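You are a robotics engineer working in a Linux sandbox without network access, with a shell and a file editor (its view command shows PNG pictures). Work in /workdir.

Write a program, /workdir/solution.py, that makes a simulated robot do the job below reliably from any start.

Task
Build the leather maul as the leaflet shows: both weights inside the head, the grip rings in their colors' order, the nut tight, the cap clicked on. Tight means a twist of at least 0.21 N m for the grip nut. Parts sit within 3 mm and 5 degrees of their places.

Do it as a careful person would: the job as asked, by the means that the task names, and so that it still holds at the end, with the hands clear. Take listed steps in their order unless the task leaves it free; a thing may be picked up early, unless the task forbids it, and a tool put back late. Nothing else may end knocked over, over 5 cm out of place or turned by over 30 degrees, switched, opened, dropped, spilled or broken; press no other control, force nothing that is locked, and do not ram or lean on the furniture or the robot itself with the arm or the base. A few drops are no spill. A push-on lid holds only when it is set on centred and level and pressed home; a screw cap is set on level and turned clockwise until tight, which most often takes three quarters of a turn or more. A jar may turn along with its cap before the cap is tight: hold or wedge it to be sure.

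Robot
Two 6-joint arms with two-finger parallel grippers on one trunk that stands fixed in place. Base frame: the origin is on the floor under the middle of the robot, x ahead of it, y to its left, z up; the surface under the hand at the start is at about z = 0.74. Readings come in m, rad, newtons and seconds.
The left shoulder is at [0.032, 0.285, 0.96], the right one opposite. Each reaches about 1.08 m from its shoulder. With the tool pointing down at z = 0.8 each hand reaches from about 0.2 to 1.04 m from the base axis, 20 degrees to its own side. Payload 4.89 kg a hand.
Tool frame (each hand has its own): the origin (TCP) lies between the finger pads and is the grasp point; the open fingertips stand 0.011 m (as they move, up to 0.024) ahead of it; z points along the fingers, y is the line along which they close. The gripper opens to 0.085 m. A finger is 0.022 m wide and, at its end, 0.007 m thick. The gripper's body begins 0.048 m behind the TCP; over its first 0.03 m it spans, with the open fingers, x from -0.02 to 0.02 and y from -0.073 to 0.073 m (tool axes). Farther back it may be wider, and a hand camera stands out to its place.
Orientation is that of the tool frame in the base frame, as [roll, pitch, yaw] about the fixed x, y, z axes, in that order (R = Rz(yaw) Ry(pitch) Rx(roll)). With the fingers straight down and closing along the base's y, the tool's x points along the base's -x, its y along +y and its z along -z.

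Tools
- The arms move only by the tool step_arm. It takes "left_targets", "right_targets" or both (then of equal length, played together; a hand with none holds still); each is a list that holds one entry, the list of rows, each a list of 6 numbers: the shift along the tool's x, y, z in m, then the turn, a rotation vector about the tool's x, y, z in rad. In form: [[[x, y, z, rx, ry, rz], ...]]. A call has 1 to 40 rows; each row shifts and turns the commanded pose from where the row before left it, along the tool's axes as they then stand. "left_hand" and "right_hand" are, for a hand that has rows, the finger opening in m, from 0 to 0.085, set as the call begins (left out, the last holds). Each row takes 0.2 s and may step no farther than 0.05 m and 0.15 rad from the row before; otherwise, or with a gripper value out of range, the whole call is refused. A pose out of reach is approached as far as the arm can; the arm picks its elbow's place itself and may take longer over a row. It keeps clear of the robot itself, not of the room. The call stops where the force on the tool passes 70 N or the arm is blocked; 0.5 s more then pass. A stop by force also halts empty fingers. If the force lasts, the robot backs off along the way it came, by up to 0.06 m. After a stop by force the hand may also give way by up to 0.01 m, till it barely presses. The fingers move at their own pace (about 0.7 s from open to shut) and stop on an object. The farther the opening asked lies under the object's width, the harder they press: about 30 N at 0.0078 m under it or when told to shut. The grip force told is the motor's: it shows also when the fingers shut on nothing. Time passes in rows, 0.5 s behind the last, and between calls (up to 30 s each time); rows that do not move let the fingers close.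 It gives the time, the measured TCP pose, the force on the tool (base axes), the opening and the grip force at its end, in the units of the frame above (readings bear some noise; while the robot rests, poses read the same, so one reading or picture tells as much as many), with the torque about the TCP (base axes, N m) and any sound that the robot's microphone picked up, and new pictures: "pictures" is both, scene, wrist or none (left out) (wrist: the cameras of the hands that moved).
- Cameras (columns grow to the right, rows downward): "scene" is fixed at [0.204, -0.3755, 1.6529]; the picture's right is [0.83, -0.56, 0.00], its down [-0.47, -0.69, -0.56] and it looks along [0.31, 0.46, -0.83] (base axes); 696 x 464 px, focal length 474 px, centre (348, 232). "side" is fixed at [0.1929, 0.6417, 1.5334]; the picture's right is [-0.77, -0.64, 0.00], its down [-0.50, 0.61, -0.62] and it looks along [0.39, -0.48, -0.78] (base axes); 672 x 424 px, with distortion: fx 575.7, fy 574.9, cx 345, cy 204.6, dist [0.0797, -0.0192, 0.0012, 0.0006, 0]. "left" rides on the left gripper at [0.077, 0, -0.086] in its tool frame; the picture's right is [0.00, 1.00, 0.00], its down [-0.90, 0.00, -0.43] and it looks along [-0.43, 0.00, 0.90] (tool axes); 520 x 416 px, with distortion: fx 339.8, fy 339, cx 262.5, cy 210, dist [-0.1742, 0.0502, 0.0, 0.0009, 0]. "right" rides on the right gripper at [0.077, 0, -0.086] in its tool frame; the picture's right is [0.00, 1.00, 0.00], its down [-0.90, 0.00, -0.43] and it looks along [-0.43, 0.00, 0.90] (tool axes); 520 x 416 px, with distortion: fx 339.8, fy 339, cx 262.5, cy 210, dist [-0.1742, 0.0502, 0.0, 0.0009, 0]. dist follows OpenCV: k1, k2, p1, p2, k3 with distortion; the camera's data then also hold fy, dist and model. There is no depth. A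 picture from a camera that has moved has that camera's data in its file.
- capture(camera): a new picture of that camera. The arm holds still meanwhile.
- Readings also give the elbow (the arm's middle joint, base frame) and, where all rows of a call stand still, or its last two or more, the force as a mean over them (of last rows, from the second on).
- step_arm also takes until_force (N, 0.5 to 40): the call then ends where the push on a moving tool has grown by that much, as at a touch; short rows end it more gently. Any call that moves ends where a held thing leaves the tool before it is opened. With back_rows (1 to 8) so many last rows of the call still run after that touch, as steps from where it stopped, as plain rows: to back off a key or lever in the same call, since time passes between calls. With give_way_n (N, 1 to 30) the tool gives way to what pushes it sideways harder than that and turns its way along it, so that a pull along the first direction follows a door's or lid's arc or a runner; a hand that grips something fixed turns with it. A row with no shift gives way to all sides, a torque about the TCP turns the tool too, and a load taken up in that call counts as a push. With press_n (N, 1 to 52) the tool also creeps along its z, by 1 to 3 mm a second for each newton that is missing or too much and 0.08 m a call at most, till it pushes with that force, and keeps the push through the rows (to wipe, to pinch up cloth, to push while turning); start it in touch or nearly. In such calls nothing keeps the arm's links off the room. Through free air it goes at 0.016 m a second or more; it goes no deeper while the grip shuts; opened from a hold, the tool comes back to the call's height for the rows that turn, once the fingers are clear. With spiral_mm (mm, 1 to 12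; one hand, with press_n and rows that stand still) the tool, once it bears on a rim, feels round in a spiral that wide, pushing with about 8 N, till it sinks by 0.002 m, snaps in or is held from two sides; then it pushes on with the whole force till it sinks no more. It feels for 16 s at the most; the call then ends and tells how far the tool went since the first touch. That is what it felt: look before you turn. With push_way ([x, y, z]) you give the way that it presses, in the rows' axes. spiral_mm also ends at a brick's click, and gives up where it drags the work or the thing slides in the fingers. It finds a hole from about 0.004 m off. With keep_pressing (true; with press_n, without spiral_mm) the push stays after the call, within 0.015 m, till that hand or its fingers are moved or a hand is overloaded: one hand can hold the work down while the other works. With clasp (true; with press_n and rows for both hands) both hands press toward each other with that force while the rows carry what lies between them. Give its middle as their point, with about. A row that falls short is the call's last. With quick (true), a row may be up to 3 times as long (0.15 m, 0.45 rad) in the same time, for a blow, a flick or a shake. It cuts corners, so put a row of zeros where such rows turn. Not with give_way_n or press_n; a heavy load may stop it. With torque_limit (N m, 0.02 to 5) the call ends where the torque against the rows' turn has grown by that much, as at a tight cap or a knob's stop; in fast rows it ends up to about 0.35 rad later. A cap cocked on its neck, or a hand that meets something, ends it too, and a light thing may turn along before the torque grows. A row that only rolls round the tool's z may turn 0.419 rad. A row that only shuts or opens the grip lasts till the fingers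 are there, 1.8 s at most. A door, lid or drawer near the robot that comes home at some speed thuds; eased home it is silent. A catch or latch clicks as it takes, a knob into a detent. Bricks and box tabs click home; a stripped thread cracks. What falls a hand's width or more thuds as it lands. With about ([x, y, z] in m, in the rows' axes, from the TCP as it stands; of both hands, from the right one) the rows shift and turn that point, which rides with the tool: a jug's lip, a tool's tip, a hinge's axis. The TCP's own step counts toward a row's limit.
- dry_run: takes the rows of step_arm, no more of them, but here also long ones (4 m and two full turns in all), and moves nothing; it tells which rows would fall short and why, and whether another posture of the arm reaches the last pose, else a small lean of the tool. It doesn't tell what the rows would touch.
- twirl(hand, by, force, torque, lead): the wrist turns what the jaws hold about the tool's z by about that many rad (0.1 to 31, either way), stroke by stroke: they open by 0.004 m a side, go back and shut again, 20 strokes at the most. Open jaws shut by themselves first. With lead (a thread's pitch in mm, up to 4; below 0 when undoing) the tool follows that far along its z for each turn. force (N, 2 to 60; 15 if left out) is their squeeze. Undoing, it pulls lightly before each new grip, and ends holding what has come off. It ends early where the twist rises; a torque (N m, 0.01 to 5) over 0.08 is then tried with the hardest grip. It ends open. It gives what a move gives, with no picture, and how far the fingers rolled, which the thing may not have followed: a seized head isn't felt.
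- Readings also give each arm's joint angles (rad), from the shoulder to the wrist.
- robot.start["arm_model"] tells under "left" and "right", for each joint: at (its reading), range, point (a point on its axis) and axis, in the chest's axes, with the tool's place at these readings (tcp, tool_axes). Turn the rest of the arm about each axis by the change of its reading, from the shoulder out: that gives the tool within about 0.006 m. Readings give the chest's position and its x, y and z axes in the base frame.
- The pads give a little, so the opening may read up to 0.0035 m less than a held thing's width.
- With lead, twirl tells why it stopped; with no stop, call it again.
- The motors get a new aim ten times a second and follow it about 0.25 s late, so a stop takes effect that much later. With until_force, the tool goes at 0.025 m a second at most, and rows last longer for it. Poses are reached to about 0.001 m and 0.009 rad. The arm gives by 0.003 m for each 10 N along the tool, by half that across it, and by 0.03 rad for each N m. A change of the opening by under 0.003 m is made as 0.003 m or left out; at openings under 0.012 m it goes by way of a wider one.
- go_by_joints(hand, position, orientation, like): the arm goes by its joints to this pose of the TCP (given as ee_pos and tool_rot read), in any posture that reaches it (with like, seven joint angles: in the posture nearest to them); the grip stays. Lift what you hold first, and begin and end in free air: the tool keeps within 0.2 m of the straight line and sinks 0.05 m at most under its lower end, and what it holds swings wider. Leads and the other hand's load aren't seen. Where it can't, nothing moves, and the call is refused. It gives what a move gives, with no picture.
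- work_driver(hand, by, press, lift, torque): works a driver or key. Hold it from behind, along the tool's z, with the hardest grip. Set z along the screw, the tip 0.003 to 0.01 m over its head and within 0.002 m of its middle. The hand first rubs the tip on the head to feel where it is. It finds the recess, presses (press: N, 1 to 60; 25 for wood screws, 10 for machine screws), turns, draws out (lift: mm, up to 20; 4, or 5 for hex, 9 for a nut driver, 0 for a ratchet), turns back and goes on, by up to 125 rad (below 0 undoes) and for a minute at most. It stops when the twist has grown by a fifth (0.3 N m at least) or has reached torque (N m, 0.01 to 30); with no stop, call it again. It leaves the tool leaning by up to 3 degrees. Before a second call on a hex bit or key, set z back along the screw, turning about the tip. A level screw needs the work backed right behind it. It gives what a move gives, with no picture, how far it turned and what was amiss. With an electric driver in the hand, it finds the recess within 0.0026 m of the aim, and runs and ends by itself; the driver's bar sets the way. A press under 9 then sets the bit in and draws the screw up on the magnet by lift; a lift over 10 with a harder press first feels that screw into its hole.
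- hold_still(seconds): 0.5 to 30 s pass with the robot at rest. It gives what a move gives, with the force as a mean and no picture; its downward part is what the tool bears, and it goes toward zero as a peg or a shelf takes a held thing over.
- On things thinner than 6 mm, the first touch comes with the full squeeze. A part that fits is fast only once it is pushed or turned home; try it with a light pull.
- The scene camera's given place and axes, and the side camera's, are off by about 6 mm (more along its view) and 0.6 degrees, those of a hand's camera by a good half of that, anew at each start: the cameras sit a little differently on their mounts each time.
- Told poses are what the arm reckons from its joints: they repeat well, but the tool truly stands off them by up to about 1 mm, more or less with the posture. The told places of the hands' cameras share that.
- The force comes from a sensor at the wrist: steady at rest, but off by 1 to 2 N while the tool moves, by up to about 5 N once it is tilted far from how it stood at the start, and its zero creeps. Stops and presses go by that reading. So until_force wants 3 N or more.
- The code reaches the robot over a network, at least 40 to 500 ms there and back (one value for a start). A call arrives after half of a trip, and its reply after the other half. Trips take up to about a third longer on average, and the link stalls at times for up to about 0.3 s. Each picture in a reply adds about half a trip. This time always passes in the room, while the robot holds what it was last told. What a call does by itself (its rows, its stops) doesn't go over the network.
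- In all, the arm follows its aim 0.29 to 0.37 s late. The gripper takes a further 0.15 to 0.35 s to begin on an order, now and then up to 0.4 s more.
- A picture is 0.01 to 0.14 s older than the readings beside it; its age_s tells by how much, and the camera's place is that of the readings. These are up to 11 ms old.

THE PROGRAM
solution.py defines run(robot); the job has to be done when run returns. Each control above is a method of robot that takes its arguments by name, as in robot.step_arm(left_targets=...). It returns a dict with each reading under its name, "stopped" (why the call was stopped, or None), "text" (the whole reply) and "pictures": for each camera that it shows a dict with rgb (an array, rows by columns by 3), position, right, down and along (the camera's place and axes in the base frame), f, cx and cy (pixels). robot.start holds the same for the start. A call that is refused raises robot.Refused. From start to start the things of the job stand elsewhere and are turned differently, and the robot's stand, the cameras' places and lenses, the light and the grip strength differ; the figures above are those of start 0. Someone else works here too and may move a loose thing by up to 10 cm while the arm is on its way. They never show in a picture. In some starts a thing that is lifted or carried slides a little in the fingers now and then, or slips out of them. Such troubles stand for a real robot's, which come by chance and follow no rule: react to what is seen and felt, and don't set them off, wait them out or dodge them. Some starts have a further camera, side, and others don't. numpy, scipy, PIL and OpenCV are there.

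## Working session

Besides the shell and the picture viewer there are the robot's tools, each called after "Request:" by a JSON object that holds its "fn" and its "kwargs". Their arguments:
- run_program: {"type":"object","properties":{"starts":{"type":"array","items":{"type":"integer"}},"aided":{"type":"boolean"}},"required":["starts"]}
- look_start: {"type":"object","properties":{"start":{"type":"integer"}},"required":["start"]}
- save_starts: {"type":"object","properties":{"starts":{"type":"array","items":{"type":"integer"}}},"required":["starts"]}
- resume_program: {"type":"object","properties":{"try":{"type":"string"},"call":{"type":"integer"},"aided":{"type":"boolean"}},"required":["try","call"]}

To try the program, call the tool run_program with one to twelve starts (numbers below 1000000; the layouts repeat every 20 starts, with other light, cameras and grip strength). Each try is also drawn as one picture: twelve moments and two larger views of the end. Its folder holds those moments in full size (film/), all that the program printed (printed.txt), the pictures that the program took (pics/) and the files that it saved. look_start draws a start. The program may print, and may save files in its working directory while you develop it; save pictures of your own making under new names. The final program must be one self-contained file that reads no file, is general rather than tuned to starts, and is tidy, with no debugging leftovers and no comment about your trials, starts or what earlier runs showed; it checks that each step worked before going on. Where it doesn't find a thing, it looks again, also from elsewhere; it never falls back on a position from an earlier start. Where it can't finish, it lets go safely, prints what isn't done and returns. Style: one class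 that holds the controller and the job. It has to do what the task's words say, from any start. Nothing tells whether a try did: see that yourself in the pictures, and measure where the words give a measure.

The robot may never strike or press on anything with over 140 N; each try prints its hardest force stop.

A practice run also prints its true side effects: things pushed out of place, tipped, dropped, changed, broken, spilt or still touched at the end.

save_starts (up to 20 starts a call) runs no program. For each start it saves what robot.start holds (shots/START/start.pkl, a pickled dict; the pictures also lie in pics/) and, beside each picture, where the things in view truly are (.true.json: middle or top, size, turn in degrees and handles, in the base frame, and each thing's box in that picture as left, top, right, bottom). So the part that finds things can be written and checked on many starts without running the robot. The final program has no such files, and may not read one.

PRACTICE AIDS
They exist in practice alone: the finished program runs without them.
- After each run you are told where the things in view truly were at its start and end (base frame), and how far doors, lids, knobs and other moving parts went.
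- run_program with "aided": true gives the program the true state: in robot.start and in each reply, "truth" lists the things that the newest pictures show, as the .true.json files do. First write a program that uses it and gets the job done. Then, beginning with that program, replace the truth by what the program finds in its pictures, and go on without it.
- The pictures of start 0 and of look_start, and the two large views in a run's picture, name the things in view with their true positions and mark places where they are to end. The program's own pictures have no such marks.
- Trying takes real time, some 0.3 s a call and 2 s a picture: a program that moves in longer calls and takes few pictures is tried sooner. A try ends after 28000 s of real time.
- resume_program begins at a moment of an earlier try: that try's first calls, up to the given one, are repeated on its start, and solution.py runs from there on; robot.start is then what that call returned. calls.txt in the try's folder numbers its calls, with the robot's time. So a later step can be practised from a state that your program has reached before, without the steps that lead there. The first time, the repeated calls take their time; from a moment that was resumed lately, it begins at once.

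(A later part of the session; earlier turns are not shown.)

Request:
{"fn": "run_program", "kwargs": {"starts": [120,41,32,123,46,128,129,130,131,93,136,205], "aided": true}}

```text
start 120: the program ran to its end; ended at 1298 s after 399 calls; force stops 0; side effects: none; picture: runs/026_start120/film.png
truly, at the start (base frame, m): maul core middle [0.495, -0.071, 0.863], turned -81.0 degrees; maul weight middle [0.554, 0.135, 0.762], turned -6.0 degrees; maul weight middle [0.539, 0.306, 0.762], turned -35.0 degrees; maul head middle [0.542, 0.423, 0.782], turned 48.0 degrees; brass collar middle [0.585, 0.063, 0.757], turned 27.0 degrees; black grip ring middle [0.741, 0.043, 0.759], turned -74.0 degrees; brown grip ring middle [0.58, -0.229, 0.759], turned -127.0 degrees; cream grip ring middle [0.751, -0.228, 0.759], turned -105.0 degrees; red grip ring middle [0.557, 0.187, 0.759], turned 98.0 degrees; red grip ring middle [0.71, -0.149, 0.759], turned 24.0 degrees; cream grip ring middle [0.585, -0.091, 0.759], turned -90.0 degrees; brown grip ring middle [0.657, 0.073, 0.759], turned -118.0 degrees; black grip ring middle [0.578, -0.29, 0.759], turned -71.0 degrees; pommel disc middle [0.742, 0.098, 0.757], turned 88.0 degrees; grip nut middle [0.659, 0.156, 0.759], turned 160.0 degrees; end cap middle [0.594, 0.274, 0.76], turned -128.0 degrees
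truly, at the end (base frame, m): maul core middle [0.498, -0.073, 0.863], turned -81.0 degrees; maul weight middle [0.498, -0.073, 0.77], turned 10.0 degrees; maul weight middle [0.499, -0.073, 0.79], turned 24.0 degrees; maul head middle [0.499, -0.072, 0.79], turned -27.0 degrees; brass collar middle [0.499, -0.073, 0.825], turned 57.0 degrees; black grip ring middle [0.499, -0.073, 0.931], turned -91.0 degrees; brown grip ring middle [0.498, -0.073, 0.85], turned -130.0 degrees; cream grip ring middle [0.498, -0.073, 0.904], turned -106.0 degrees; red grip ring middle [0.498, -0.073, 0.89], turned 110.0 degrees; red grip ring middle [0.499, -0.072, 0.877], turned 28.0 degrees; cream grip ring middle [0.499, -0.072, 0.864], turned -68.0 degrees; brown grip ring middle [0.499, -0.073, 0.917], turned -119.0 degrees; black grip ring middle [0.499, -0.073, 0.837], turned -57.0 degrees; pommel disc middle [0.499, -0.073, 0.943], turned 101.0 degrees; grip nut middle [0.498, -0.073, 0.955], turned 111.0 degrees; end cap middle [0.498, -0.073, 0.973], turned -148.0 degrees
built 15 tight True t 1298 cpu 160 top 0.7528; 24:TURN head 1; 31:set down head; 54:odd ['head[-1.   0.3 -0. ]0.76'][]; 94:set down head; 247:gone ['black ring']; 247:TROUBLE the black ring is no longer where it was; 248:search ['black ring']; 309:twirl refused the controller broke the call off; the robot may have moved; 346:pull 0.04/25; 351:twirl refused the controller broke the call off; the robot may have moved; 372:pull 0.33/15; 391:heard: snap | stopped in row 6 (left hand): the force on the tool changed by as much as was asked; the commanded pose now lies on the row's line, as far along as the tool got

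start 41: the program ran to its end; ended at 1196 s after 420 calls; force stops 0; side effects: none; picture: runs/026_start41/film.png
truly, at the start (base frame, m): maul core middle [0.511, 0.051, 0.863], turned -177.0 degrees; maul weight middle [0.525, -0.036, 0.762], turned 103.0 degrees; maul weight middle [0.495, 0.255, 0.762], turned 173.0 degrees; maul head middle [0.564, 0.355, 0.782], turned 68.0 degrees; brass collar middle [0.671, 0.198, 0.757], turned -169.0 degrees; black grip ring middle [0.596, 0.076, 0.759], turned -25.0 degrees; brown grip ring middle [0.552, -0.361, 0.759], turned 102.0 degrees; cream grip ring middle [0.696, -0.359, 0.759], turned -151.0 degrees; red grip ring middle [0.567, -0.155, 0.759], turned 76.0 degrees; red grip ring middle [0.649, -0.243, 0.759], turned 165.0 degrees; cream grip ring middle [0.519, -0.092, 0.759], turned -99.0 degrees; brown grip ring middle [0.754, -0.11, 0.759], turned 30.0 degrees; black grip ring middle [0.612, -0.303, 0.759], turned 149.0 degrees; pommel disc middle [0.709, 0.104, 0.757], turned -64.0 degrees; grip nut middle [0.663, 0.256, 0.759], turned -48.0 degrees; end cap middle [0.744, 0.011, 0.76], turned -141.0 degrees
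truly, at the end (base frame, m): maul core middle [0.514, 0.051, 0.863], turned -178.0 degrees; maul weight middle [0.513, 0.051, 0.77], turned 72.0 degrees; maul weight middle [0.513, 0.051, 0.79], turned -141.0 degrees; maul head middle [0.514, 0.051, 0.79], turned 97.0 degrees; brass collar middle [0.513, 0.051, 0.825], turned 146.0 degrees; black grip ring middle [0.514, 0.051, 0.931], turned -26.0 degrees; brown grip ring middle [0.513, 0.05, 0.917], turned 102.0 degrees; cream grip ring middle [0.514, 0.051, 0.904], turned -151.0 degrees; red grip ring middle [0.513, 0.051, 0.877], turned 75.0 degrees; red grip ring middle [0.513, 0.051, 0.89], turned 165.0 degrees; cream grip ring middle [0.513, 0.051, 0.864], turned -79.0 degrees; brown grip ring middle [0.514, 0.051, 0.85], turned 60.0 degrees; black grip ring middle [0.514, 0.051, 0.837], turned 59.0 degrees; pommel disc middle [0.514, 0.051, 0.943], turned -65.0 degrees; grip nut middle [0.514, 0.051, 0.955], turned -106.0 degrees; end cap middle [0.514, 0.051, 0.973], turned 129.0 degrees
built 15 tight True t 1196 cpu 125 top 0.7521; 23:TURN cap 1; 30:set down cap; 54:odd ['cap[0.3 1.  0. ]0.76'][]; 287:twirl refused the controller broke the call off; the robot may have moved; 293:twirl refused the controller broke the call off; the robot may have moved; 299:twirl refused the controller broke the call off; the robot may have moved; 330:pull 0.05/25; 366:pull 0.28/25; 379:pull 0.31/2; 394:set down cap

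start 32: the program ran to its end; ended at 1592 s after 498 calls; force stops 0; side effects: none; picture: runs/026_start32/film.png
truly, at the start (base frame, m): maul core middle [0.711, 0.061, 0.863], turned 170.0 degrees; maul weight middle [0.651, 0.196, 0.762], turned 50.0 degrees; maul weight middle [0.706, 0.233, 0.762], turned -47.0 degrees; maul head middle [0.659, 0.356, 0.782], turned -71.0 degrees; brass collar middle [0.896, 0.194, 0.757], turned 119.0 degrees; black grip ring middle [0.867, 0.019, 0.759], turned -37.0 degrees; brown grip ring middle [0.64, -0.282, 0.759], turned -41.0 degrees; cream grip ring middle [0.814, -0.341, 0.759], turned 159.0 degrees; red grip ring middle [0.706, -0.097, 0.759], turned -124.0 degrees; red grip ring middle [0.863, -0.237, 0.759], turned 115.0 degrees; cream grip ring middle [0.687, -0.16, 0.759], turned 130.0 degrees; brown grip ring middle [0.855, -0.176, 0.759], turned -29.0 degrees; black grip ring middle [0.725, -0.352, 0.759], turned 73.0 degrees; pommel disc middle [0.799, 0.018, 0.757], turned -123.0 degrees; grip nut middle [0.828, 0.23, 0.759], turned 104.0 degrees; end cap middle [0.903, 0.075, 0.76], turned -46.0 degrees
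truly, at the end (base frame, m): maul core middle [0.715, 0.06, 0.863], turned 170.0 degrees; maul head middle [0.715, 0.06, 0.79], turned -131.0 degrees; brass collar middle [0.715, 0.06, 0.825], turned 165.0 degrees; black grip ring middle [0.715, 0.06, 0.931], turned -68.0 degrees; brown grip ring middle [0.715, 0.06, 0.917], turned -42.0 degrees; cream grip ring middle [0.715, 0.06, 0.863], turned -179.0 degrees; red grip ring middle [0.715, 0.06, 0.89], turned -114.0 degrees; red grip ring middle [0.715, 0.06, 0.877], turned 121.0 degrees; cream grip ring middle [0.715, 0.06, 0.904], turned 126.0 degrees; brown grip ring middle [0.715, 0.06, 0.85], turned -15.0 degrees; black grip ring middle [0.714, 0.06, 0.837], turned 87.0 degrees; pommel disc middle [0.715, 0.06, 0.943], turned -108.0 degrees; grip nut middle [0.715, 0.06, 0.955], turned 82.0 degrees; end cap middle [0.715, 0.06, 0.973], turned -75.0 degrees; blue t-shirt middle [0.732, -0.569, 0.772], its own corners (two of the hem, then the upper outer ends) [[0.811, -0.565, 0.741], [0.739, -0.573, 0.741], [0.683, -0.471, 0.741], [0.787, -0.646, 0.741]], the middle of its top edge [0.648, -0.547, 0.745], 20% lying open
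built 15 tight True t 1592 cpu 162 top 0.7525; 24:TURN nut 1; 31:set down nut; 54:odd ['nut[-0.7 -0.7 -0. ]0.53'][]; 268:set down nut; 302:twirl refused the controller broke the call off; the robot may have moved; 308:twirl refused the controller broke the call off; the robot may have moved; 314:twirl refused the controller broke the call off; the robot may have moved; 345:pull 0.04/25; 350:twirl refused the controller broke the call off; the robot may have moved; 381:pull 0.20/25; 417:pull 0.23/25; 453:pull 0.24/25; 470:set down cap

start 123: the program ran to its end; ended at 1372 s after 418 calls; force stops 0; side effects: none; picture: runs/026_start123/film.png
truly, at the start (base frame, m): maul core middle [0.605, 0.075, 0.863], turned -47.0 degrees; maul weight middle [0.572, 0.181, 0.762], turned -69.0 degrees; maul weight middle [0.593, 0.262, 0.762], turned 115.0 degrees; maul head middle [0.666, 0.341, 0.782], turned 158.0 degrees; brass collar middle [0.73, 0.109, 0.757], turned -28.0 degrees; black grip ring middle [0.691, -0.02, 0.759], turned -111.0 degrees; brown grip ring middle [0.583, -0.291, 0.759], turned 100.0 degrees; cream grip ring middle [0.762, -0.255, 0.759], turned 107.0 degrees; red grip ring middle [0.607, -0.1, 0.759], turned -161.0 degrees; red grip ring middle [0.783, -0.326, 0.759], turned -91.0 degrees; cream grip ring middle [0.603, -0.01, 0.759], turned 179.0 degrees; brown grip ring middle [0.707, 0.04, 0.759], turned -73.0 degrees; black grip ring middle [0.593, -0.2, 0.759], turned 12.0 degrees; pommel disc middle [0.71, 0.255, 0.757], turned -90.0 degrees; grip nut middle [0.816, 0.17, 0.759], turned 59.0 degrees; end cap middle [0.82, 0.253, 0.76], turned -153.0 degrees
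truly, at the end (base frame, m): maul core middle [0.607, 0.077, 0.863], turned -45.0 degrees; maul weight middle [0.607, 0.078, 0.77], turned -8.0 degrees; maul weight middle [0.607, 0.078, 0.79], turned -154.0 degrees; maul head middle [0.607, 0.078, 0.79], turned -156.0 degrees; brass collar middle [0.607, 0.078, 0.825], turned 82.0 degrees; black grip ring middle [0.607, 0.078, 0.931], turned -117.0 degrees; brown grip ring middle [0.607, 0.078, 0.85], turned 87.0 degrees; cream grip ring middle [0.607, 0.078, 0.864], turned 110.0 degrees; red grip ring middle [0.607, 0.078, 0.877], turned -150.0 degrees; red grip ring middle [0.607, 0.078, 0.89], turned -80.0 degrees; cream grip ring middle [0.607, 0.078, 0.904], turned 167.0 degrees; brown grip ring middle [0.607, 0.078, 0.917], turned -70.0 degrees; black grip ring middle [0.607, 0.077, 0.837], turned -26.0 degrees; pommel disc middle [0.607, 0.078, 0.943], turned -148.0 degrees; grip nut middle [0.607, 0.077, 0.955], turned 7.0 degrees; end cap middle [0.607, 0.077, 0.973], turned -153.0 degrees
built 15 tight True t 1372 cpu 156 top 0.7522; 23:TURN collar 1; 31:set down collar; 37:TURN pommel 1; 44:set down pommel; 67:odd ['collar[0.7 0.7 0. ]0.57', 'pommel[-0.7  0.7 -0. ]0.41'][]; 124:set down collar; 125:heard: thud | stopped in row 10 (right hand): the held thing left the tool; the commanded pose is now the measured one; 126:TROUBLE the collar slipped out of the fingers; 126:search ['collar']; 130:gone ['black ring']; 279:set down pommel; 330:twirl refused the controller broke the call off; the robot may have moved; 336:twirl refused the controller broke the call off; the robot may have moved; 342:twirl refused the controller broke the call off; the robot may have moved; 373:pull 0.03/25; 388:pull 0.37/4

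start 46: the program ran to its end; ended at 1676 s after 568 calls; force stops 0; side effects: none; picture: runs/026_start46/film.png
truly, at the start (base frame, m): maul core middle [0.583, 0.134, 0.863], turned 163.0 degrees; maul weight middle [0.56, 0.217, 0.762], turned 32.0 degrees; maul weight middle [0.538, 0.271, 0.762], turned -138.0 degrees; maul head middle [0.562, 0.365, 0.782], turned -49.0 degrees; brass collar middle [0.783, 0.198, 0.757], turned -105.0 degrees; black grip ring middle [0.745, -0.158, 0.759], turned -95.0 degrees; brown grip ring middle [0.567, -0.215, 0.759], turned 53.0 degrees; cream grip ring middle [0.708, -0.237, 0.759], turned 40.0 degrees; red grip ring middle [0.547, -0.112, 0.759], turned -130.0 degrees; red grip ring middle [0.709, -0.351, 0.759], turned 25.0 degrees; cream grip ring middle [0.604, -0.126, 0.759], turned -13.0 degrees; brown grip ring middle [0.829, -0.044, 0.759], turned -85.0 degrees; black grip ring middle [0.654, -0.313, 0.759], turned -101.0 degrees; pommel disc middle [0.802, 0.097, 0.757], turned -56.0 degrees; grip nut middle [0.726, 0.106, 0.759], turned -112.0 degrees; end cap middle [0.71, -0.022, 0.76], turned 103.0 degrees
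truly, at the end (base frame, m): maul core middle [0.587, 0.135, 0.863], turned 161.0 degrees; maul weight middle [0.587, 0.135, 0.77], turned 60.0 degrees; maul weight middle [0.587, 0.135, 0.79], turned -64.0 degrees; maul head middle [0.587, 0.135, 0.79], turned -6.0 degrees; brass collar middle [0.587, 0.135, 0.825], turned -137.0 degrees; black grip ring middle [0.587, 0.135, 0.837], turned -73.0 degrees; brown grip ring middle [0.587, 0.135, 0.85], turned -28.0 degrees; cream grip ring middle [0.587, 0.135, 0.864], turned 32.0 degrees; red grip ring middle [0.587, 0.135, 0.877], turned -118.0 degrees; red grip ring middle [0.587, 0.135, 0.891], turned -160.0 degrees; cream grip ring middle [0.587, 0.135, 0.904], turned -18.0 degrees; brown grip ring middle [0.587, 0.135, 0.917], turned -148.0 degrees; black grip ring middle [0.587, 0.135, 0.931], turned -41.0 degrees; pommel disc middle [0.587, 0.135, 0.943], turned 55.0 degrees; grip nut middle [0.587, 0.135, 0.955], turned -159.0 degrees; end cap middle [0.587, 0.135, 0.973], turned 119.0 degrees
built 15 tight True t 1676 cpu 206 top 0.7522; 24:TURN red ring 1; 32:set down red ring; 38:TURN black ring 1; 45:set down black ring; 69:odd ['black ring[ 1.   0.2 -0. ]0.74', 'red ring[ 0.3  1.  -0. ]0.65'][]; 142:heard: thud | stopped in row 6 (right hand): the held thing left the tool; the commanded pose is now the measured one; 143:TROUBLE the black ring slipped out of the fingers; 144:search ['black ring']; 218:set down red ring; 232:set down red ring; 245:set down red ring; 258:set down red ring; 271:set down red ring; 284:set down red ring; 346:set down black ring; 376:heard: thud | stopped in row 8 (left hand): the held thing left the tool; the commanded pose is now the measured one; 377:TROUBLE the pommel slipped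 out of the fingers; 377:search ['pommel']; 424:twirl refused the controller broke the call off; the robot may have moved; 430:twirl refused the controller broke the call off; the robot may have moved; 4

start 128: the program ran to its end; ended at 1212 s after 370 calls; force stops 0; side effects: none; picture: runs/026_start128/film.png
truly, at the start (base frame, m): maul core middle [0.514, 0.086, 0.863], turned 104.0 degrees; maul weight middle [0.54, 0.232, 0.762], turned 36.0 degrees; maul weight middle [0.598, 0.283, 0.762], turned -172.0 degrees; maul head middle [0.541, 0.395, 0.782], turned 71.0 degrees; brass collar middle [0.777, 0.172, 0.757], turned -170.0 degrees; black grip ring middle [0.672, 0.027, 0.759], turned -20.0 degrees; brown grip ring middle [0.551, -0.157, 0.759], turned -113.0 degrees; cream grip ring middle [0.735, -0.161, 0.759], turned -68.0 degrees; red grip ring middle [0.522, 0.012, 0.759], turned 76.0 degrees; red grip ring middle [0.727, -0.293, 0.759], turned 177.0 degrees; cream grip ring middle [0.509, -0.096, 0.759], turned 84.0 degrees; brown grip ring middle [0.706, 0.14, 0.759], turned 179.0 degrees; black grip ring middle [0.515, -0.272, 0.759], turned 13.0 degrees; pommel disc middle [0.623, 0.143, 0.757], turned -99.0 degrees; grip nut middle [0.773, 0.252, 0.759], turned -159.0 degrees; end cap middle [0.759, 0.074, 0.76], turned 144.0 degrees
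truly, at the end (base frame, m): maul core middle [0.516, 0.086, 0.863], turned 103.0 degrees; maul weight middle [0.516, 0.086, 0.77], turned 38.0 degrees; maul weight middle [0.515, 0.086, 0.79], turned -163.0 degrees; maul head middle [0.516, 0.086, 0.79], turned 75.0 degrees; brass collar middle [0.516, 0.086, 0.825], turned 144.0 degrees; black grip ring middle [0.515, 0.086, 0.931], turned -22.0 degrees; brown grip ring middle [0.515, 0.086, 0.917], turned -115.0 degrees; cream grip ring middle [0.515, 0.086, 0.864], turned -68.0 degrees; red grip ring middle [0.515, 0.086, 0.89], turned 88.0 degrees; red grip ring middle [0.515, 0.086, 0.877], turned 172.0 degrees; cream grip ring middle [0.515, 0.086, 0.904], turned 85.0 degrees; brown grip ring middle [0.516, 0.086, 0.85], turned 148.0 degrees; black grip ring middle [0.516, 0.085, 0.837], turned -16.0 degrees; pommel disc middle [0.516, 0.086, 0.943], turned -106.0 degrees; grip nut middle [0.516, 0.086, 0.955], turned 140.0 degrees; end cap middle [0.516, 0.086, 0.973], turned 144.0 degrees
built 15 tight True t 1212 cpu 99 top 0.7520; 23:TURN head 2; 31:set down head; 33:TROUBLE the head slipped out of the fingers; 34:search ['head']; 78:heard: thud | stopped in row 8 (left hand): the held thing left the tool; the commanded pose is now the measured one; 79:TROUBLE the head slipped out of the fingers; 79:search ['head']; 284:twirl refused the controller broke the call off; the robot may have moved; 290:twirl refused the controller broke the call off; the robot may have moved; 296:twirl refused the controller broke the call off; the robot may have moved; 327:pull 0.03/25; 340:pull 0.31/2

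start 129: the program ran to its end; ended at 1409 s after 482 calls; force stops 0; side effects: none; picture: runs/026_start129/film.png
truly, at the start (base frame, m): maul core middle [0.591, -0.048, 0.863], turned 134.0 degrees; maul weight middle [0.563, 0.063, 0.762], turned -37.0 degrees; maul weight middle [0.6, 0.269, 0.762], turned 6.0 degrees; maul head middle [0.619, 0.381, 0.782], turned -33.0 degrees; brass collar middle [0.719, 0.086, 0.757], turned -35.0 degrees; black grip ring middle [0.635, 0.135, 0.759], turned 111.0 degrees; brown grip ring middle [0.678, -0.284, 0.759], turned -83.0 degrees; cream grip ring middle [0.73, -0.27, 0.759], turned -176.0 degrees; red grip ring middle [0.564, 0.162, 0.759], turned 81.0 degrees; red grip ring middle [0.76, -0.325, 0.759], turned -115.0 degrees; cream grip ring middle [0.539, -0.139, 0.759], turned 144.0 degrees; brown grip ring middle [0.7, -0.036, 0.759], turned 84.0 degrees; black grip ring middle [0.662, -0.363, 0.759], turned -13.0 degrees; pommel disc middle [0.824, 0.073, 0.757], turned -113.0 degrees; grip nut middle [0.699, 0.22, 0.759], turned -19.0 degrees; end cap middle [0.823, 0.182, 0.76], turned 85.0 degrees
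truly, at the end (base frame, m): maul core middle [0.592, -0.047, 0.863], turned 133.0 degrees; maul weight middle [0.592, -0.047, 0.77], turned -68.0 degrees; maul weight middle [0.592, -0.047, 0.79], turned 50.0 degrees; maul head middle [0.592, -0.047, 0.79], turned 16.0 degrees; brass collar middle [0.592, -0.047, 0.825], turned -58.0 degrees; black grip ring middle [0.592, -0.047, 0.931], turned 109.0 degrees; brown grip ring middle [0.592, -0.047, 0.85], turned -54.0 degrees; cream grip ring middle [0.592, -0.047, 0.864], turned -159.0 degrees; red grip ring middle [0.592, -0.047, 0.89], turned 65.0 degrees; red grip ring middle [0.592, -0.047, 0.877], turned -113.0 degrees; cream grip ring middle [0.592, -0.047, 0.904], turned 148.0 degrees; brown grip ring middle [0.592, -0.047, 0.917], turned 83.0 degrees; black grip ring middle [0.592, -0.047, 0.837], turned -29.0 degrees; pommel disc middle [0.592, -0.047, 0.943], turned -174.0 degrees; grip nut middle [0.592, -0.047, 0.955], turned -66.0 degrees; end cap middle [0.592, -0.047, 0.973], turned -67.0 degrees
built 15 tight True t 1409 cpu 214 top 0.7521; 23:TURN cap 2; 31:set down cap; 38:no test plan; 82:jam head at 0.150; 86:heard: thud; 86:TROUBLE the head slipped out of the fingers; 86:search ['head']; 102:TROUBLE the collar slipped out of the fingers; 103:search ['collar']; 108:gone ['cap']; 295:twirl refused the controller broke the call off; the robot may have moved; 301:twirl refused the controller broke the call off; the robot may have moved; 307:twirl refused the controller broke the call off; the robot may have moved; 338:pull 0.02/25; 343:twirl refused the controller broke the call off; the robot may have moved; 374:pull 0.23/25; 379:twirl refused the controller broke the call off; the robot may have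 moved; 410:pull 0.24/25; 427:set down cap; 441:set down cap; 454:set down cap; 455:heard: thud | stopped in row 21 (left hand): the held thing left the tool; the commanded pose is now the measured one; 456:TROUBLE the

start 130: the program ran to its end; ended at 1475 s after 484 calls; force stops 0; side effects: none; picture: runs/026_start130/film.png
truly, at the start (base frame, m): maul core middle [0.489, 0.178, 0.863], turned 165.0 degrees; maul weight middle [0.554, -0.027, 0.762], turned 11.0 degrees; maul weight middle [0.492, 0.244, 0.762], turned -8.0 degrees; maul head middle [0.602, 0.299, 0.782], turned 25.0 degrees; brass collar middle [0.734, 0.081, 0.757], turned -55.0 degrees; black grip ring middle [0.767, -0.063, 0.759], turned 76.0 degrees; brown grip ring middle [0.528, -0.275, 0.759], turned 76.0 degrees; cream grip ring middle [0.693, -0.26, 0.759], turned -78.0 degrees; red grip ring middle [0.585, -0.075, 0.759], turned -90.0 degrees; red grip ring middle [0.755, -0.219, 0.759], turned 63.0 degrees; cream grip ring middle [0.543, -0.141, 0.759], turned 18.0 degrees; brown grip ring middle [0.663, -0.168, 0.759], turned 14.0 degrees; black grip ring middle [0.535, -0.215, 0.759], turned 5.0 degrees; pommel disc middle [0.6, 0.173, 0.757], turned 74.0 degrees; grip nut middle [0.671, 0.097, 0.759], turned -173.0 degrees; end cap middle [0.739, 0.009, 0.76], turned -151.0 degrees
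truly, at the end (base frame, m): maul core middle [0.49, 0.179, 0.863], turned 166.0 degrees; maul weight middle [0.49, 0.179, 0.79], turned 15.0 degrees; maul weight middle [0.49, 0.18, 0.77], turned -24.0 degrees; maul head middle [0.49, 0.179, 0.79], turned 34.0 degrees; brass collar middle [0.49, 0.18, 0.825], turned -85.0 degrees; black grip ring middle [0.49, 0.18, 0.93], turned 77.0 degrees; brown grip ring middle [0.49, 0.179, 0.85], turned 48.0 degrees; cream grip ring middle [0.49, 0.179, 0.904], turned -90.0 degrees; red grip ring middle [0.49, 0.179, 0.89], turned -90.0 degrees; red grip ring middle [0.49, 0.179, 0.877], turned 55.0 degrees; cream grip ring middle [0.49, 0.179, 0.863], turned 21.0 degrees; brown grip ring middle [0.49, 0.179, 0.917], turned 14.0 degrees; black grip ring middle [0.49, 0.18, 0.837], turned -123.0 degrees; pommel disc middle [0.49, 0.18, 0.942], turned 75.0 degrees; grip nut middle [0.49, 0.179, 0.955], turned 97.0 degrees; end cap middle [0.739, 0.009, 0.76], turned -151.0 degrees
Not finished: the nut is not to be found. Still to do: nut, cap, tightening the nut.
built 13 tight False t 1475 cpu 320 top 0.7514; 23:TURN nut 2; 31:set down nut; 38:no test plan; 63:TROUBLE the weight slipped out of the fingers; 64:search ['weight']; 77:set down weight; 108:TROUBLE the head slipped out of the fingers; 109:search ['head']; 156:jam black ring at 0.117; 292:set down nut; 293:heard: thud | stopped in row 7 (left hand): the held thing left the tool; the commanded pose is now the measured one; 294:TROUBLE the nut slipped out of the fingers; 294:search ['nut']; 316:TROUBLE the nut is not to be seen on the rod; 316:search ['nut']; 352:TROUBLE the nut is not to be found; 352:search ['nut']; 385:TROUBLE no hand can take the nut; 385:search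 ['nut']; 419:TROUBLE the nut is not to be found; 419:search ['nut']; 451:TROUBLE the nut is not to be found; 451:search ['nut']; 483:TROUBLE the nut is not to be found

start 131: the program ran to its end; ended at 1309 s after 418 calls; force stops 0; side effects: none; picture: runs/026_start131/film.png
truly, at the start (base frame, m): maul core middle [0.578, -0.165, 0.863], turned 18.0 degrees; maul weight middle [0.499, 0.094, 0.762], turned 90.0 degrees; maul weight middle [0.551, 0.134, 0.762], turned -173.0 degrees; maul head middle [0.529, 0.249, 0.782], turned 155.0 degrees; brass collar middle [0.753, -0.08, 0.757], turned -54.0 degrees; black grip ring middle [0.758, 0.012, 0.759], turned -72.0 degrees; brown grip ring middle [0.581, -0.434, 0.759], turned -3.0 degrees; cream grip ring middle [0.742, -0.424, 0.759], turned -8.0 degrees; red grip ring middle [0.491, -0.167, 0.759], turned 9.0 degrees; red grip ring middle [0.679, -0.315, 0.759], turned 151.0 degrees; cream grip ring middle [0.577, -0.058, 0.759], turned -92.0 degrees; brown grip ring middle [0.781, -0.151, 0.759], turned 157.0 degrees; black grip ring middle [0.491, -0.316, 0.759], turned -12.0 degrees; pommel disc middle [0.703, 0.114, 0.757], turned 64.0 degrees; grip nut middle [0.724, -0.192, 0.759], turned 5.0 degrees; end cap middle [0.702, 0.021, 0.76], turned -16.0 degrees
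truly, at the end (base frame, m): maul core middle [0.579, -0.164, 0.863], turned 18.0 degrees; maul weight middle [0.579, -0.164, 0.77], turned -165.0 degrees; maul weight middle [0.579, -0.164, 0.79], turned -85.0 degrees; maul head middle [0.579, -0.163, 0.79], turned -178.0 degrees; brass collar middle [0.579, -0.163, 0.825], turned -73.0 degrees; black grip ring middle [0.579, -0.163, 0.837], turned -103.0 degrees; brown grip ring middle [0.579, -0.163, 0.85], turned -50.0 degrees; cream grip ring middle [0.579, -0.163, 0.864], turned -5.0 degrees; red grip ring middle [0.579, -0.164, 0.891], turned 31.0 degrees; red grip ring middle [0.579, -0.163, 0.877], turned 148.0 degrees; cream grip ring middle [0.579, -0.163, 0.904], turned -76.0 degrees; brown grip ring middle [0.579, -0.163, 0.917], turned 159.0 degrees; black grip ring middle [0.578, -0.163, 0.931], turned -12.0 degrees; pommel disc middle [0.578, -0.163, 0.943], turned 67.0 degrees; grip nut middle [0.579, -0.164, 0.955], turned -34.0 degrees; end cap middle [0.579, -0.164, 0.973], turned 75.0 degrees
built 15 tight True t 1309 cpu 190 top 0.7522; 24:TURN cap 1; 31:set down cap; 37:TURN head 1; 44:set down head; 67:odd ['cap[-0.7 -0.7  0. ]0.74', 'head[-1.  -0.3 -0. ]0.74'][]; 107:set down head; 315:twirl refused the controller broke the call off; the robot may have moved; 321:twirl refused the controller broke the call off; the robot may have moved; 327:twirl refused the controller broke the call off; the robot may have moved; 358:pull 0.04/25; 376:pull 0.36/7; 392:set down cap

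start 93: the program ran to its end; ended at 1200 s after 409 calls; force stops 0; side effects: none; picture: runs/026_start93/film.png
truly, at the start (base frame, m): maul core middle [0.621, 0.032, 0.863], turned 46.0 degrees; maul weight middle [0.632, 0.118, 0.762], turned 122.0 degrees; maul weight middle [0.599, 0.24, 0.762], turned 88.0 degrees; maul head middle [0.593, 0.307, 0.782], turned 50.0 degrees; brass collar middle [0.854, -0.113, 0.757], turned 156.0 degrees; black grip ring middle [0.82, -0.035, 0.759], turned 130.0 degrees; brown grip ring middle [0.622, -0.332, 0.759], turned -133.0 degrees; cream grip ring middle [0.79, -0.328, 0.759], turned -163.0 degrees; red grip ring middle [0.662, -0.081, 0.759], turned -149.0 degrees; red grip ring middle [0.774, -0.192, 0.759], turned -73.0 degrees; cream grip ring middle [0.621, -0.139, 0.759], turned -164.0 degrees; brown grip ring middle [0.833, -0.176, 0.759], turned 80.0 degrees; black grip ring middle [0.691, -0.224, 0.759], turned -10.0 degrees; pommel disc middle [0.846, 0.241, 0.757], turned -110.0 degrees; grip nut middle [0.706, 0.022, 0.759], turned 32.0 degrees; end cap middle [0.823, 0.069, 0.76], turned 152.0 degrees
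truly, at the end (base frame, m): maul core middle [0.623, 0.032, 0.863], turned 46.0 degrees; maul weight middle [0.623, 0.032, 0.79], turned 151.0 degrees; maul weight middle [0.623, 0.032, 0.77], turned 151.0 degrees; maul head middle [0.623, 0.032, 0.79], turned 98.0 degrees; brass collar middle [0.622, 0.032, 0.825], turned -174.0 degrees; black grip ring middle [0.623, 0.032, 0.931], turned 130.0 degrees; brown grip ring middle [0.623, 0.032, 0.85], turned -154.0 degrees; cream grip ring middle [0.622, 0.032, 0.864], turned -141.0 degrees; red grip ring middle [0.622, 0.032, 0.89], turned -151.0 degrees; red grip ring middle [0.623, 0.032, 0.877], turned -68.0 degrees; cream grip ring middle [0.622, 0.032, 0.904], turned -154.0 degrees; brown grip ring middle [0.623, 0.032, 0.917], turned 80.0 degrees; black grip ring middle [0.622, 0.032, 0.837], turned 1.0 degrees; pommel disc middle [0.623, 0.032, 0.943], turned -105.0 degrees; grip nut middle [0.623, 0.032, 0.955], turned 98.0 degrees; end cap middle [0.623, 0.032, 0.973], turned 137.0 degrees
built 15 tight True t 1200 cpu 136 top 0.7523; 60:TURN nut 2; 68:set down nut; 75:no test plan; 88:TROUBLE the weight slipped out of the fingers; 89:search ['weight']; 290:set down nut; 323:twirl refused the controller broke the call off; the robot may have moved; 329:twirl refused the controller broke the call off; the robot may have moved; 335:twirl refused the controller broke the call off; the robot may have moved; 366:pull 0.01/25; 381:pull 0.33/4

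start 136: the program ran to its end; ended at 1314 s after 431 calls; force stops 0; side effects: none; picture: runs/026_start136/film.png
truly, at the start (base frame, m): maul core middle [0.577, -0.091, 0.863], turned -81.0 degrees; maul weight middle [0.563, 0.064, 0.762], turned 177.0 degrees; maul weight middle [0.609, 0.096, 0.762], turned -169.0 degrees; maul head middle [0.681, 0.261, 0.782], turned 12.0 degrees; brass collar middle [0.687, 0.001, 0.757], turned -163.0 degrees; black grip ring middle [0.76, -0.081, 0.759], turned 54.0 degrees; brown grip ring middle [0.579, -0.409, 0.759], turned -163.0 degrees; cream grip ring middle [0.763, -0.395, 0.759], turned -62.0 degrees; red grip ring middle [0.591, -0.195, 0.759], turned 47.0 degrees; red grip ring middle [0.737, -0.337, 0.759], turned -114.0 degrees; cream grip ring middle [0.581, -0.304, 0.759], turned 123.0 degrees; brown grip ring middle [0.823, -0.073, 0.759], turned 107.0 degrees; black grip ring middle [0.593, -0.499, 0.759], turned 69.0 degrees; pommel disc middle [0.71, 0.105, 0.757], turned -90.0 degrees; grip nut middle [0.716, -0.173, 0.759], turned 99.0 degrees; end cap middle [0.802, 0.084, 0.76], turned -157.0 degrees
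truly, at the end (base frame, m): maul core middle [0.579, -0.09, 0.863], turned -81.0 degrees; maul weight middle [0.579, -0.09, 0.79], turned -160.0 degrees; maul weight middle [0.579, -0.09, 0.77], turned -123.0 degrees; maul head middle [0.579, -0.09, 0.79], turned 43.0 degrees; brass collar middle [0.579, -0.09, 0.825], turned -163.0 degrees; black grip ring middle [0.579, -0.09, 0.931], turned 114.0 degrees; brown grip ring middle [0.579, -0.09, 0.85], turned 168.0 degrees; cream grip ring middle [0.579, -0.09, 0.864], turned -55.0 degrees; red grip ring middle [0.579, -0.09, 0.877], turned 33.0 degrees; red grip ring middle [0.579, -0.09, 0.89], turned -119.0 degrees; cream grip ring middle [0.579, -0.09, 0.904], turned 124.0 degrees; brown grip ring middle [0.579, -0.09, 0.917], turned 167.0 degrees; black grip ring middle [0.579, -0.09, 0.837], turned 25.0 degrees; pommel disc middle [0.579, -0.091, 0.943], turned -75.0 degrees; grip nut middle [0.579, -0.09, 0.955], turned 143.0 degrees; end cap middle [0.579, -0.09, 0.973], turned -158.0 degrees
built 15 tight True t 1314 cpu 145 top 0.7524; 23:TURN nut 1; 30:set down nut; 36:TURN weight 1; 44:set down weight; 67:odd ['nut[-1.  -0.2 -0. ]0.48', 'weight[-0.3  1.   0. ]0.43'][]; 91:set down weight; 200:TROUBLE the red ring slipped out of the fingers; 201:search ['red ring']; 307:set down nut; 340:twirl refused the controller broke the call off; the robot may have moved; 346:twirl refused the controller broke the call off; the robot may have moved; 352:twirl refused the controller broke the call off; the robot may have moved; 383:pull 0.05/25; 401:pull 0.31/7

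start 205: the program ran to its end; ended at 1359 s after 458 calls; force stops 0; side effects: none; picture: runs/026_start205/film.png
truly, at the start (base frame, m): maul core middle [0.596, -0.092, 0.863], turned 170.0 degrees; maul weight middle [0.577, -0.008, 0.762], turned -7.0 degrees; maul weight middle [0.574, 0.168, 0.762], turned 63.0 degrees; maul head middle [0.606, 0.311, 0.782], turned 75.0 degrees; brass collar middle [0.698, -0.062, 0.757], turned 93.0 degrees; black grip ring middle [0.67, 0.101, 0.759], turned 124.0 degrees; brown grip ring middle [0.573, -0.427, 0.759], turned 131.0 degrees; cream grip ring middle [0.763, -0.288, 0.759], turned 135.0 degrees; red grip ring middle [0.522, -0.209, 0.755], turned -50.0 degrees; red grip ring middle [0.712, -0.441, 0.759], turned -83.0 degrees; cream grip ring middle [0.62, -0.268, 0.759], turned -83.0 degrees; brown grip ring middle [0.827, 0.029, 0.759], turned -81.0 degrees; black grip ring middle [0.628, -0.354, 0.759], turned 83.0 degrees; pommel disc middle [0.729, 0.004, 0.757], turned -115.0 degrees; grip nut middle [0.696, -0.179, 0.759], turned -81.0 degrees; end cap middle [0.746, -0.115, 0.76], turned 122.0 degrees
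truly, at the end (base frame, m): maul core middle [0.596, -0.091, 0.863], turned 168.0 degrees; maul weight middle [0.596, -0.091, 0.79], turned 6.0 degrees; maul weight middle [0.596, -0.092, 0.77], turned 107.0 degrees; maul head middle [0.596, -0.092, 0.79], turned 118.0 degrees; brass collar middle [0.596, -0.092, 0.825], turned 90.0 degrees; black grip ring middle [0.596, -0.092, 0.837], turned 137.0 degrees; brown grip ring middle [0.596, -0.092, 0.85], turned 66.0 degrees; cream grip ring middle [0.596, -0.092, 0.904], turned 131.0 degrees; red grip ring middle [0.596, -0.091, 0.89], turned -93.0 degrees; red grip ring middle [0.595, -0.091, 0.877], turned -81.0 degrees; cream grip ring middle [0.596, -0.091, 0.864], turned -64.0 degrees; brown grip ring middle [0.595, -0.092, 0.917], turned -25.0 degrees; black grip ring middle [0.596, -0.091, 0.931], turned 78.0 degrees; pommel disc middle [0.596, -0.091, 0.943], turned -120.0 degrees; grip nut middle [0.596, -0.091, 0.955], turned -135.0 degrees; end cap middle [0.596, -0.091, 0.973], turned 123.0 degrees
built 15 tight True t 1359 cpu 107 top 0.7520; 159:set down red ring; 276:twirl refused the controller broke the call off; the robot may have moved; 282:twirl refused the controller broke the call off; the robot may have moved; 288:twirl refused the controller broke the call off; the robot may have moved; 319:pull 0.08/25; 355:pull 0.20/25; 360:twirl refused the controller broke the call off; the robot may have moved; 391:pull 0.25/25; 427:pull 0.23/25; 448:heard: snap | stopped in row 6 (right hand): the force on the tool changed by as much as was asked; the commanded pose now lies on the row's line, as far along as the tool got
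```

```bash
cd /workdir; grep -h -B1 -A2 'twirl' runs/026_start120/log.txt | cut -c1-230; grep -n twirl runs/026_start120/calls.txt runs/026_start205/calls.txt; grep -c 'twirl refused' runs/01[3-6]*/log.txt | grep -v ':0'; grep -h 'twirl' runs/026_start{32,205,129,46}/log.txt | grep -v refused | cut -c150-330
```

```text
[309 978s]     r 10 {'until_force': 6} [ 0.4985 -0.0732  0.9827  0.0016  0.    ] F [0.1, 1.8, 1.0] tq -0.01 op 0.042 0.1 
[309 978s] !! twirl refused the controller broke the call off; the robot may have moved
[311 1031s]     r 2  [ 0.4982 -0.0727  0.9807  0.5377  0.005 ] F [0.5, 1.6, 0.2] tq -0.02 op 0.0417 0.1 
[312 1033s]     r 2  [ 0.4982 -0.0727  1.0299  0.5376  0.005 ] F [0.8, 1.3, 0.7] tq -0.01 op 0.0417 0.1 
--
[315 1040s]     r 10 {'until_force': 6} [ 0.4989 -0.0729  0.9809 -0.0006  0.    ] F [0.7, 1.2, 0.4] tq 0.0 op 0.0417 0.1 
[316 1092s] twirl {'hand': 'right', 'by': 12.566370614359172, 'force': 15, 'torque': 0.3, 'lead': 1.25} [ 0.4982 -0.0731  0.979   0.0076  0.    ] [-0.22, 0.13, 0.0] fingers rolled: 12.566 | strokes: 6
[317 1094s]     r 2  [ 0.4982 -0.0731  0.979   0.0076  0.    ] F [0.5, 1.7, 0.8] tq 0.0 op 0.0417 0.0 
[318 1095s]     r 2  [ 0.498  -0.0734  1.03    0.0066 -0.005 ] F [1.2, 1.5, 0.4] tq -0.02 op 0.0417 0.0 
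--
[351 1154s]     r 11 {'until_force': 6} [ 0.499  -0.0734  0.9777 -0.0046 -0.003 ] F [0.8, 1.4, 0.6] tq 0.01 op 0.0417 0.1 
[351 1154s] !! twirl refused the controller broke the call off; the robot may have moved
[353 1201s]     r 2  [ 0.4981 -0.0732  0.9764 -0.9516 -0.003 ] F [0.7, 2.1, 0.9] tq 0.0 op 0.0411 0.0 
[354 1202s]     r 2  [ 0.4979 -0.0734  1.0301 -0.9506 -0.007 ] F [1.2, 1.8, 0.0] tq -0.01 op 0.0411 0.1 
runs/026_start120/calls.txt:316:316 1092.2 s twirl
runs/026_start205/calls.txt:325:325 1027.9 s twirl
runs/026_start205/calls.txt:397:397 1258.0 s twirl
.18, -0.04] fingers rolled: 12.566 | strokes: 6
04, -0.02, -0.06] fingers rolled: 12.566 | strokes: 8
0, -0.21, 0.0] fingers rolled: 12.566 | strokes: 7
06, -0.15, -0.02] fingers rolled: 11.694 | strokes: 7
2, -0.12, -0.01] fingers rolled: 8.308 | strokes: 5 | stopped: the twist at the wrist rose to the torque asked for
```

```bash
cd /workdir; awk -F'[][ ]' '$2>=278 && $2<=325' runs/026_start130/log.txt | cut -c1-220
```

```text
[278 852s]     l 8  [ 0.5195  0.1781  1.0299 -0.002   0.262 ] F [0.4, -0.1, 0.1] tq 0.0 op 0.0377 26.2 
[279 853s] held 0.70 slid [ 1.3  0.3 -0.8] err [-0.   0.4  1. ] tilt 1.4/0
[279 853s] maul True 0.67 moved [-0.2  0.7  0. ] err [ 0.4  0.8 -0.6] tilt 0.0/0
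[280 855s]     l 2  [ 0.4942  0.1798  1.0111 -0.0055  0.241 ] F [-0.1, 0.1, 1.0] tq 0.02 op 0.0377 26.2 
[281 858s]     l 12 {'until_force': 4.0} [0.4945 0.179  0.9636 0.0023 0.232 ] F [-1.0, 0.5, 0.8] tq 0.03 op 0.0377 26.4 stopped in row 12 (left hand): the force on the tool changed by as much as was asked; the commanded 
[281 858s] lower met 2.3 aim 0.1846
[282 860s]     l 2  [0.4946 0.179  0.964  0.0023 0.232 ] F [-0.1, 0.3, 1.2] tq 0.02 op 0.0528 0.1 
[283 861s]     l 2  [0.4948 0.1792 1.0283 0.0024 0.227 ] F [0.0, -0.1, 0.3] tq -0.01 op 0.0528 0.0 
[284 862s]     l 1  [0.5187 0.1798 1.0287 0.0027 0.264 ] F [-0.3, 0.3, 0.6] tq 0.03 op 0.0528 0.0 
[285 864s] maul True 0.66 moved [-0.9 -0.2  0. ] err [-0.5  0.6 -0.6] tilt 0.0/0
[285 864s] seat pommel 0.72 -0.8 0.1838 err [-0.5 -0.4 -1.7] tilt 0.0/0
[285 864s] ===== pick nut left [-135.   35.] [0.6394 0.0425 0.7652] [-0.7111 -0.703   0.0101]
[286 870s]     l 19  [ 0.6215  0.0246  1.0291 -2.3633  0.606 ] F [-0.9, 0.3, 1.1] tq -0.08 op 0.042 0.0 
[287 879s]     l 39 {'until_force': 8} [ 0.6221  0.0245  0.8389 -2.3617  0.614 ] F [-0.7, -0.4, 1.2] tq -0.02 op 0.042 0.0 
[288 880s] review nut 0.5814440110037997 err [-0.1  0.  -0.8] tilt 89.2/90
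[289 884s]     l 13 {'until_force': 8} [ 0.6212  0.0248  0.7778 -2.3808  0.607 ] F [-0.9, -0.2, 1.1] tq -0.05 op 0.042 0.1 
[290 886s] review nut 0.4921129375458203 err [ 0.2 -0.2 -1.2] tilt 88.7/90
[291 887s]     l 1 {'until_force': 8} [ 0.6217  0.0251  0.7786 -2.3727  0.615 ] F [-0.6, 0.7, 1.4] tq -0.08 op 0.042 0.2 
[292 889s]     l 2  [ 0.6219  0.0252  0.7785 -2.3715  0.618 ] F [-0.6, 0.5, 1.5] tq -0.07 op 0.0275 26.4 
[292 889s] !! set down nut
[293 892s]     l 27  [ 0.6219  0.0258  1.0254 -2.3645  0.607 ] F [-0.7, 0.2, 0.6] tq -0.05 op 0.0 21.3 heard: thud | stopped in row 7 (left hand): the held thing left the tool; the commanded pose is now the measured one
[293 892s] !! heard: thud | stopped in row 7 (left hand): the held thing left the tool; the commanded pose is now the measured one
[294 894s]     l 2  [ 0.6221  0.0258  1.0257 -2.3645  0.609 ] F [-0.6, 0.2, 0.4] tq -0.06 op 0.0415 0.0 
[294 894s] !! TROUBLE the nut slipped out of the fingers
[294 894s] !! search ['nut']
[295 898s]     l 19  [0.5002 0.4698 1.0675 0.0016 0.    ] F [-0.2, 0.1, 0.6] tq 0.01 op 0.0415 0.0 
[296 902s]     r 12  [ 0.6219  0.0256  1.0507 -0.8702  0.258 ] F [-0.1, 0.8, -1.2] tq 0.02 op 0.0847 0.0 
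[298 907s]     r 15  [0.6218 0.0257 1.0516 0.8702 0.265 ] F [0.5, 1.7, 0.6] tq 0.05 op 0.0847 0.0 
[299 908s] stock 2 views 0 s missing [] ['nut [0.692 0.085 0.751] [0. 0. 1.] 0.73']
[300 912s]     r 12  [ 0.4995 -0.4701  1.068  -0.0016  0.002 ] F [-0.6, 1.2, -0.1] tq 0.02 op 0.0847 0.0 
[300 912s] ===== pick nut left [0. 0.] [0.6917 0.0852 0.7514] [0. 0. 1.]
[301 916s]     l 10  [ 0.6908  0.0844  1.029  -0.0006  0.002 ] F [-0.4, 0.7, 0.8] tq -0.01 op 0.0415 0.0 
[302 925s]     l 39 {'until_force': 8} [0.691  0.0843 0.8381 0.0016 0.002 ] F [-0.4, 0.4, 0.4] tq 0.01 op 0.0415 0.0 
[303 926s] review nut 0.6581383154927171 err [-2.1 -0.5 -0.1] tilt 0.0/180
[304 930s]     l 13 {'until_force': 8} [0.6913 0.0862 0.777  0.0016 0.002 ] F [-0.1, 0.5, 1.0] tq 0.0 op 0.0415 0.2 
[305 931s] review nut 0.40659281481831916 err [-3.  -0.4 -0.1] tilt 0.0/180
[306 933s]     l 1 {'until_force': 8} [ 0.6899  0.0867  0.777  -0.0056 -0.007 ] F [-0.4, 0.4, 0.7] tq 0.01 op 0.0415 0.0 
[307 935s]     l 2  [ 0.6899  0.0866  0.7769 -0.0056 -0.005 ] F [-0.4, 0.2, 0.4] tq 0.0 op 0.0281 26.7 
[308 938s]     l 11  [ 0.4984  0.1797  1.0285 -0.0056 -0.007 ] F [-0.4, 0.3, -0.3] tq 0.0 op 0.0281 27.1 
[309 940s] held 0.53 slid [-2.6  0.3  3.4] err [ 0.2 -0.2 -3.9] tilt 0.3/180
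[309 940s] maul True 0.63 moved [0.6 0.1 0. ] err [ 0.1  0.7 -0.6] tilt 0.0/0
[310 941s]     l 2  [ 0.4871  0.18    1.0145  0.0056 -0.009 ] F [-0.6, 0.2, 0.3] tq 0.0 op 0.0281 26.8 
[311 944s]     l 8 {'until_force': 4.0} [ 0.487   0.1787  0.9796 -0.0036 -0.012 ] F [-0.7, 0.6, -0.1] tq 0.01 op 0.0281 27.5 
[311 944s] lower met None aim 0.2035
[313 947s]     l 2  [ 0.4871  0.1787  0.9798 -0.0036 -0.012 ] F [-0.8, 0.5, 0.5] tq 0.0 op 0.042 0.0 
[314 948s]     l 2  [ 0.4875  0.1786  1.0286 -0.0036 -0.009 ] F [-0.7, 0.3, -0.2] tq 0.0 op 0.042 0.1 
[315 950s]     l 1  [ 0.4984  0.1797  1.0284  0.0056 -0.005 ] F [-0.8, 0.2, 0.3] tq -0.01 op 0.042 0.1 
[316 951s] maul True 0.56 moved [-0.1 -0.2  0. ] err [ 0.   0.5 -0.6] tilt 0.0/0
[316 951s] seat nut 0.17 -4.0 0.1995 err [0.  0.5 3.4] tilt 0.0/180
[316 951s] !! TROUBLE the nut is not to be seen on the rod
[316 951s] !! search ['nut']
[317 953s]     l 4  [ 0.4898  0.0794  1.0512 -0.0015  0.262 ] F [-0.1, 0.3, 0.9] tq 0.01 op 0.0853 0.1 
[318 954s] maul True 0.56 moved [0.  0.2 0. ] err [ 0.   0.7 -0.6] tilt 0.0/0
[318 954s] seat nut 0.53 -12.2 0.1913 err [ 0.   0.7 -4.8] tilt 0.0/180
[319 957s]     l 8  [ 0.4904  0.1801  1.0513 -0.8722  0.265 ] F [-0.3, -0.4, 1.1] tq -0.02 op 0.0853 0.0 
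[321 963s]     l 15  [0.4901 0.1794 1.0521 0.875  0.26  ] F [-0.5, 0.7, -0.1] tq 0.03 op 0.0853 0.0 
[322 964s] stock 2 views 5 s missing ['nut'] []
[323 973s]     l 18  [ 0.7047  0.2913  1.0505 -1.3952  0.256 ] F [-0.6, -0.6, 1.2] tq -0.02 op 0.0853 0.2 
[325 976s]     l 4  [ 0.5849  0.2913  1.0514 -1.4051  0.265 ] F [-0.2, 0.0, 1.1] tq -0.01 op 0.0853 0.0 
```

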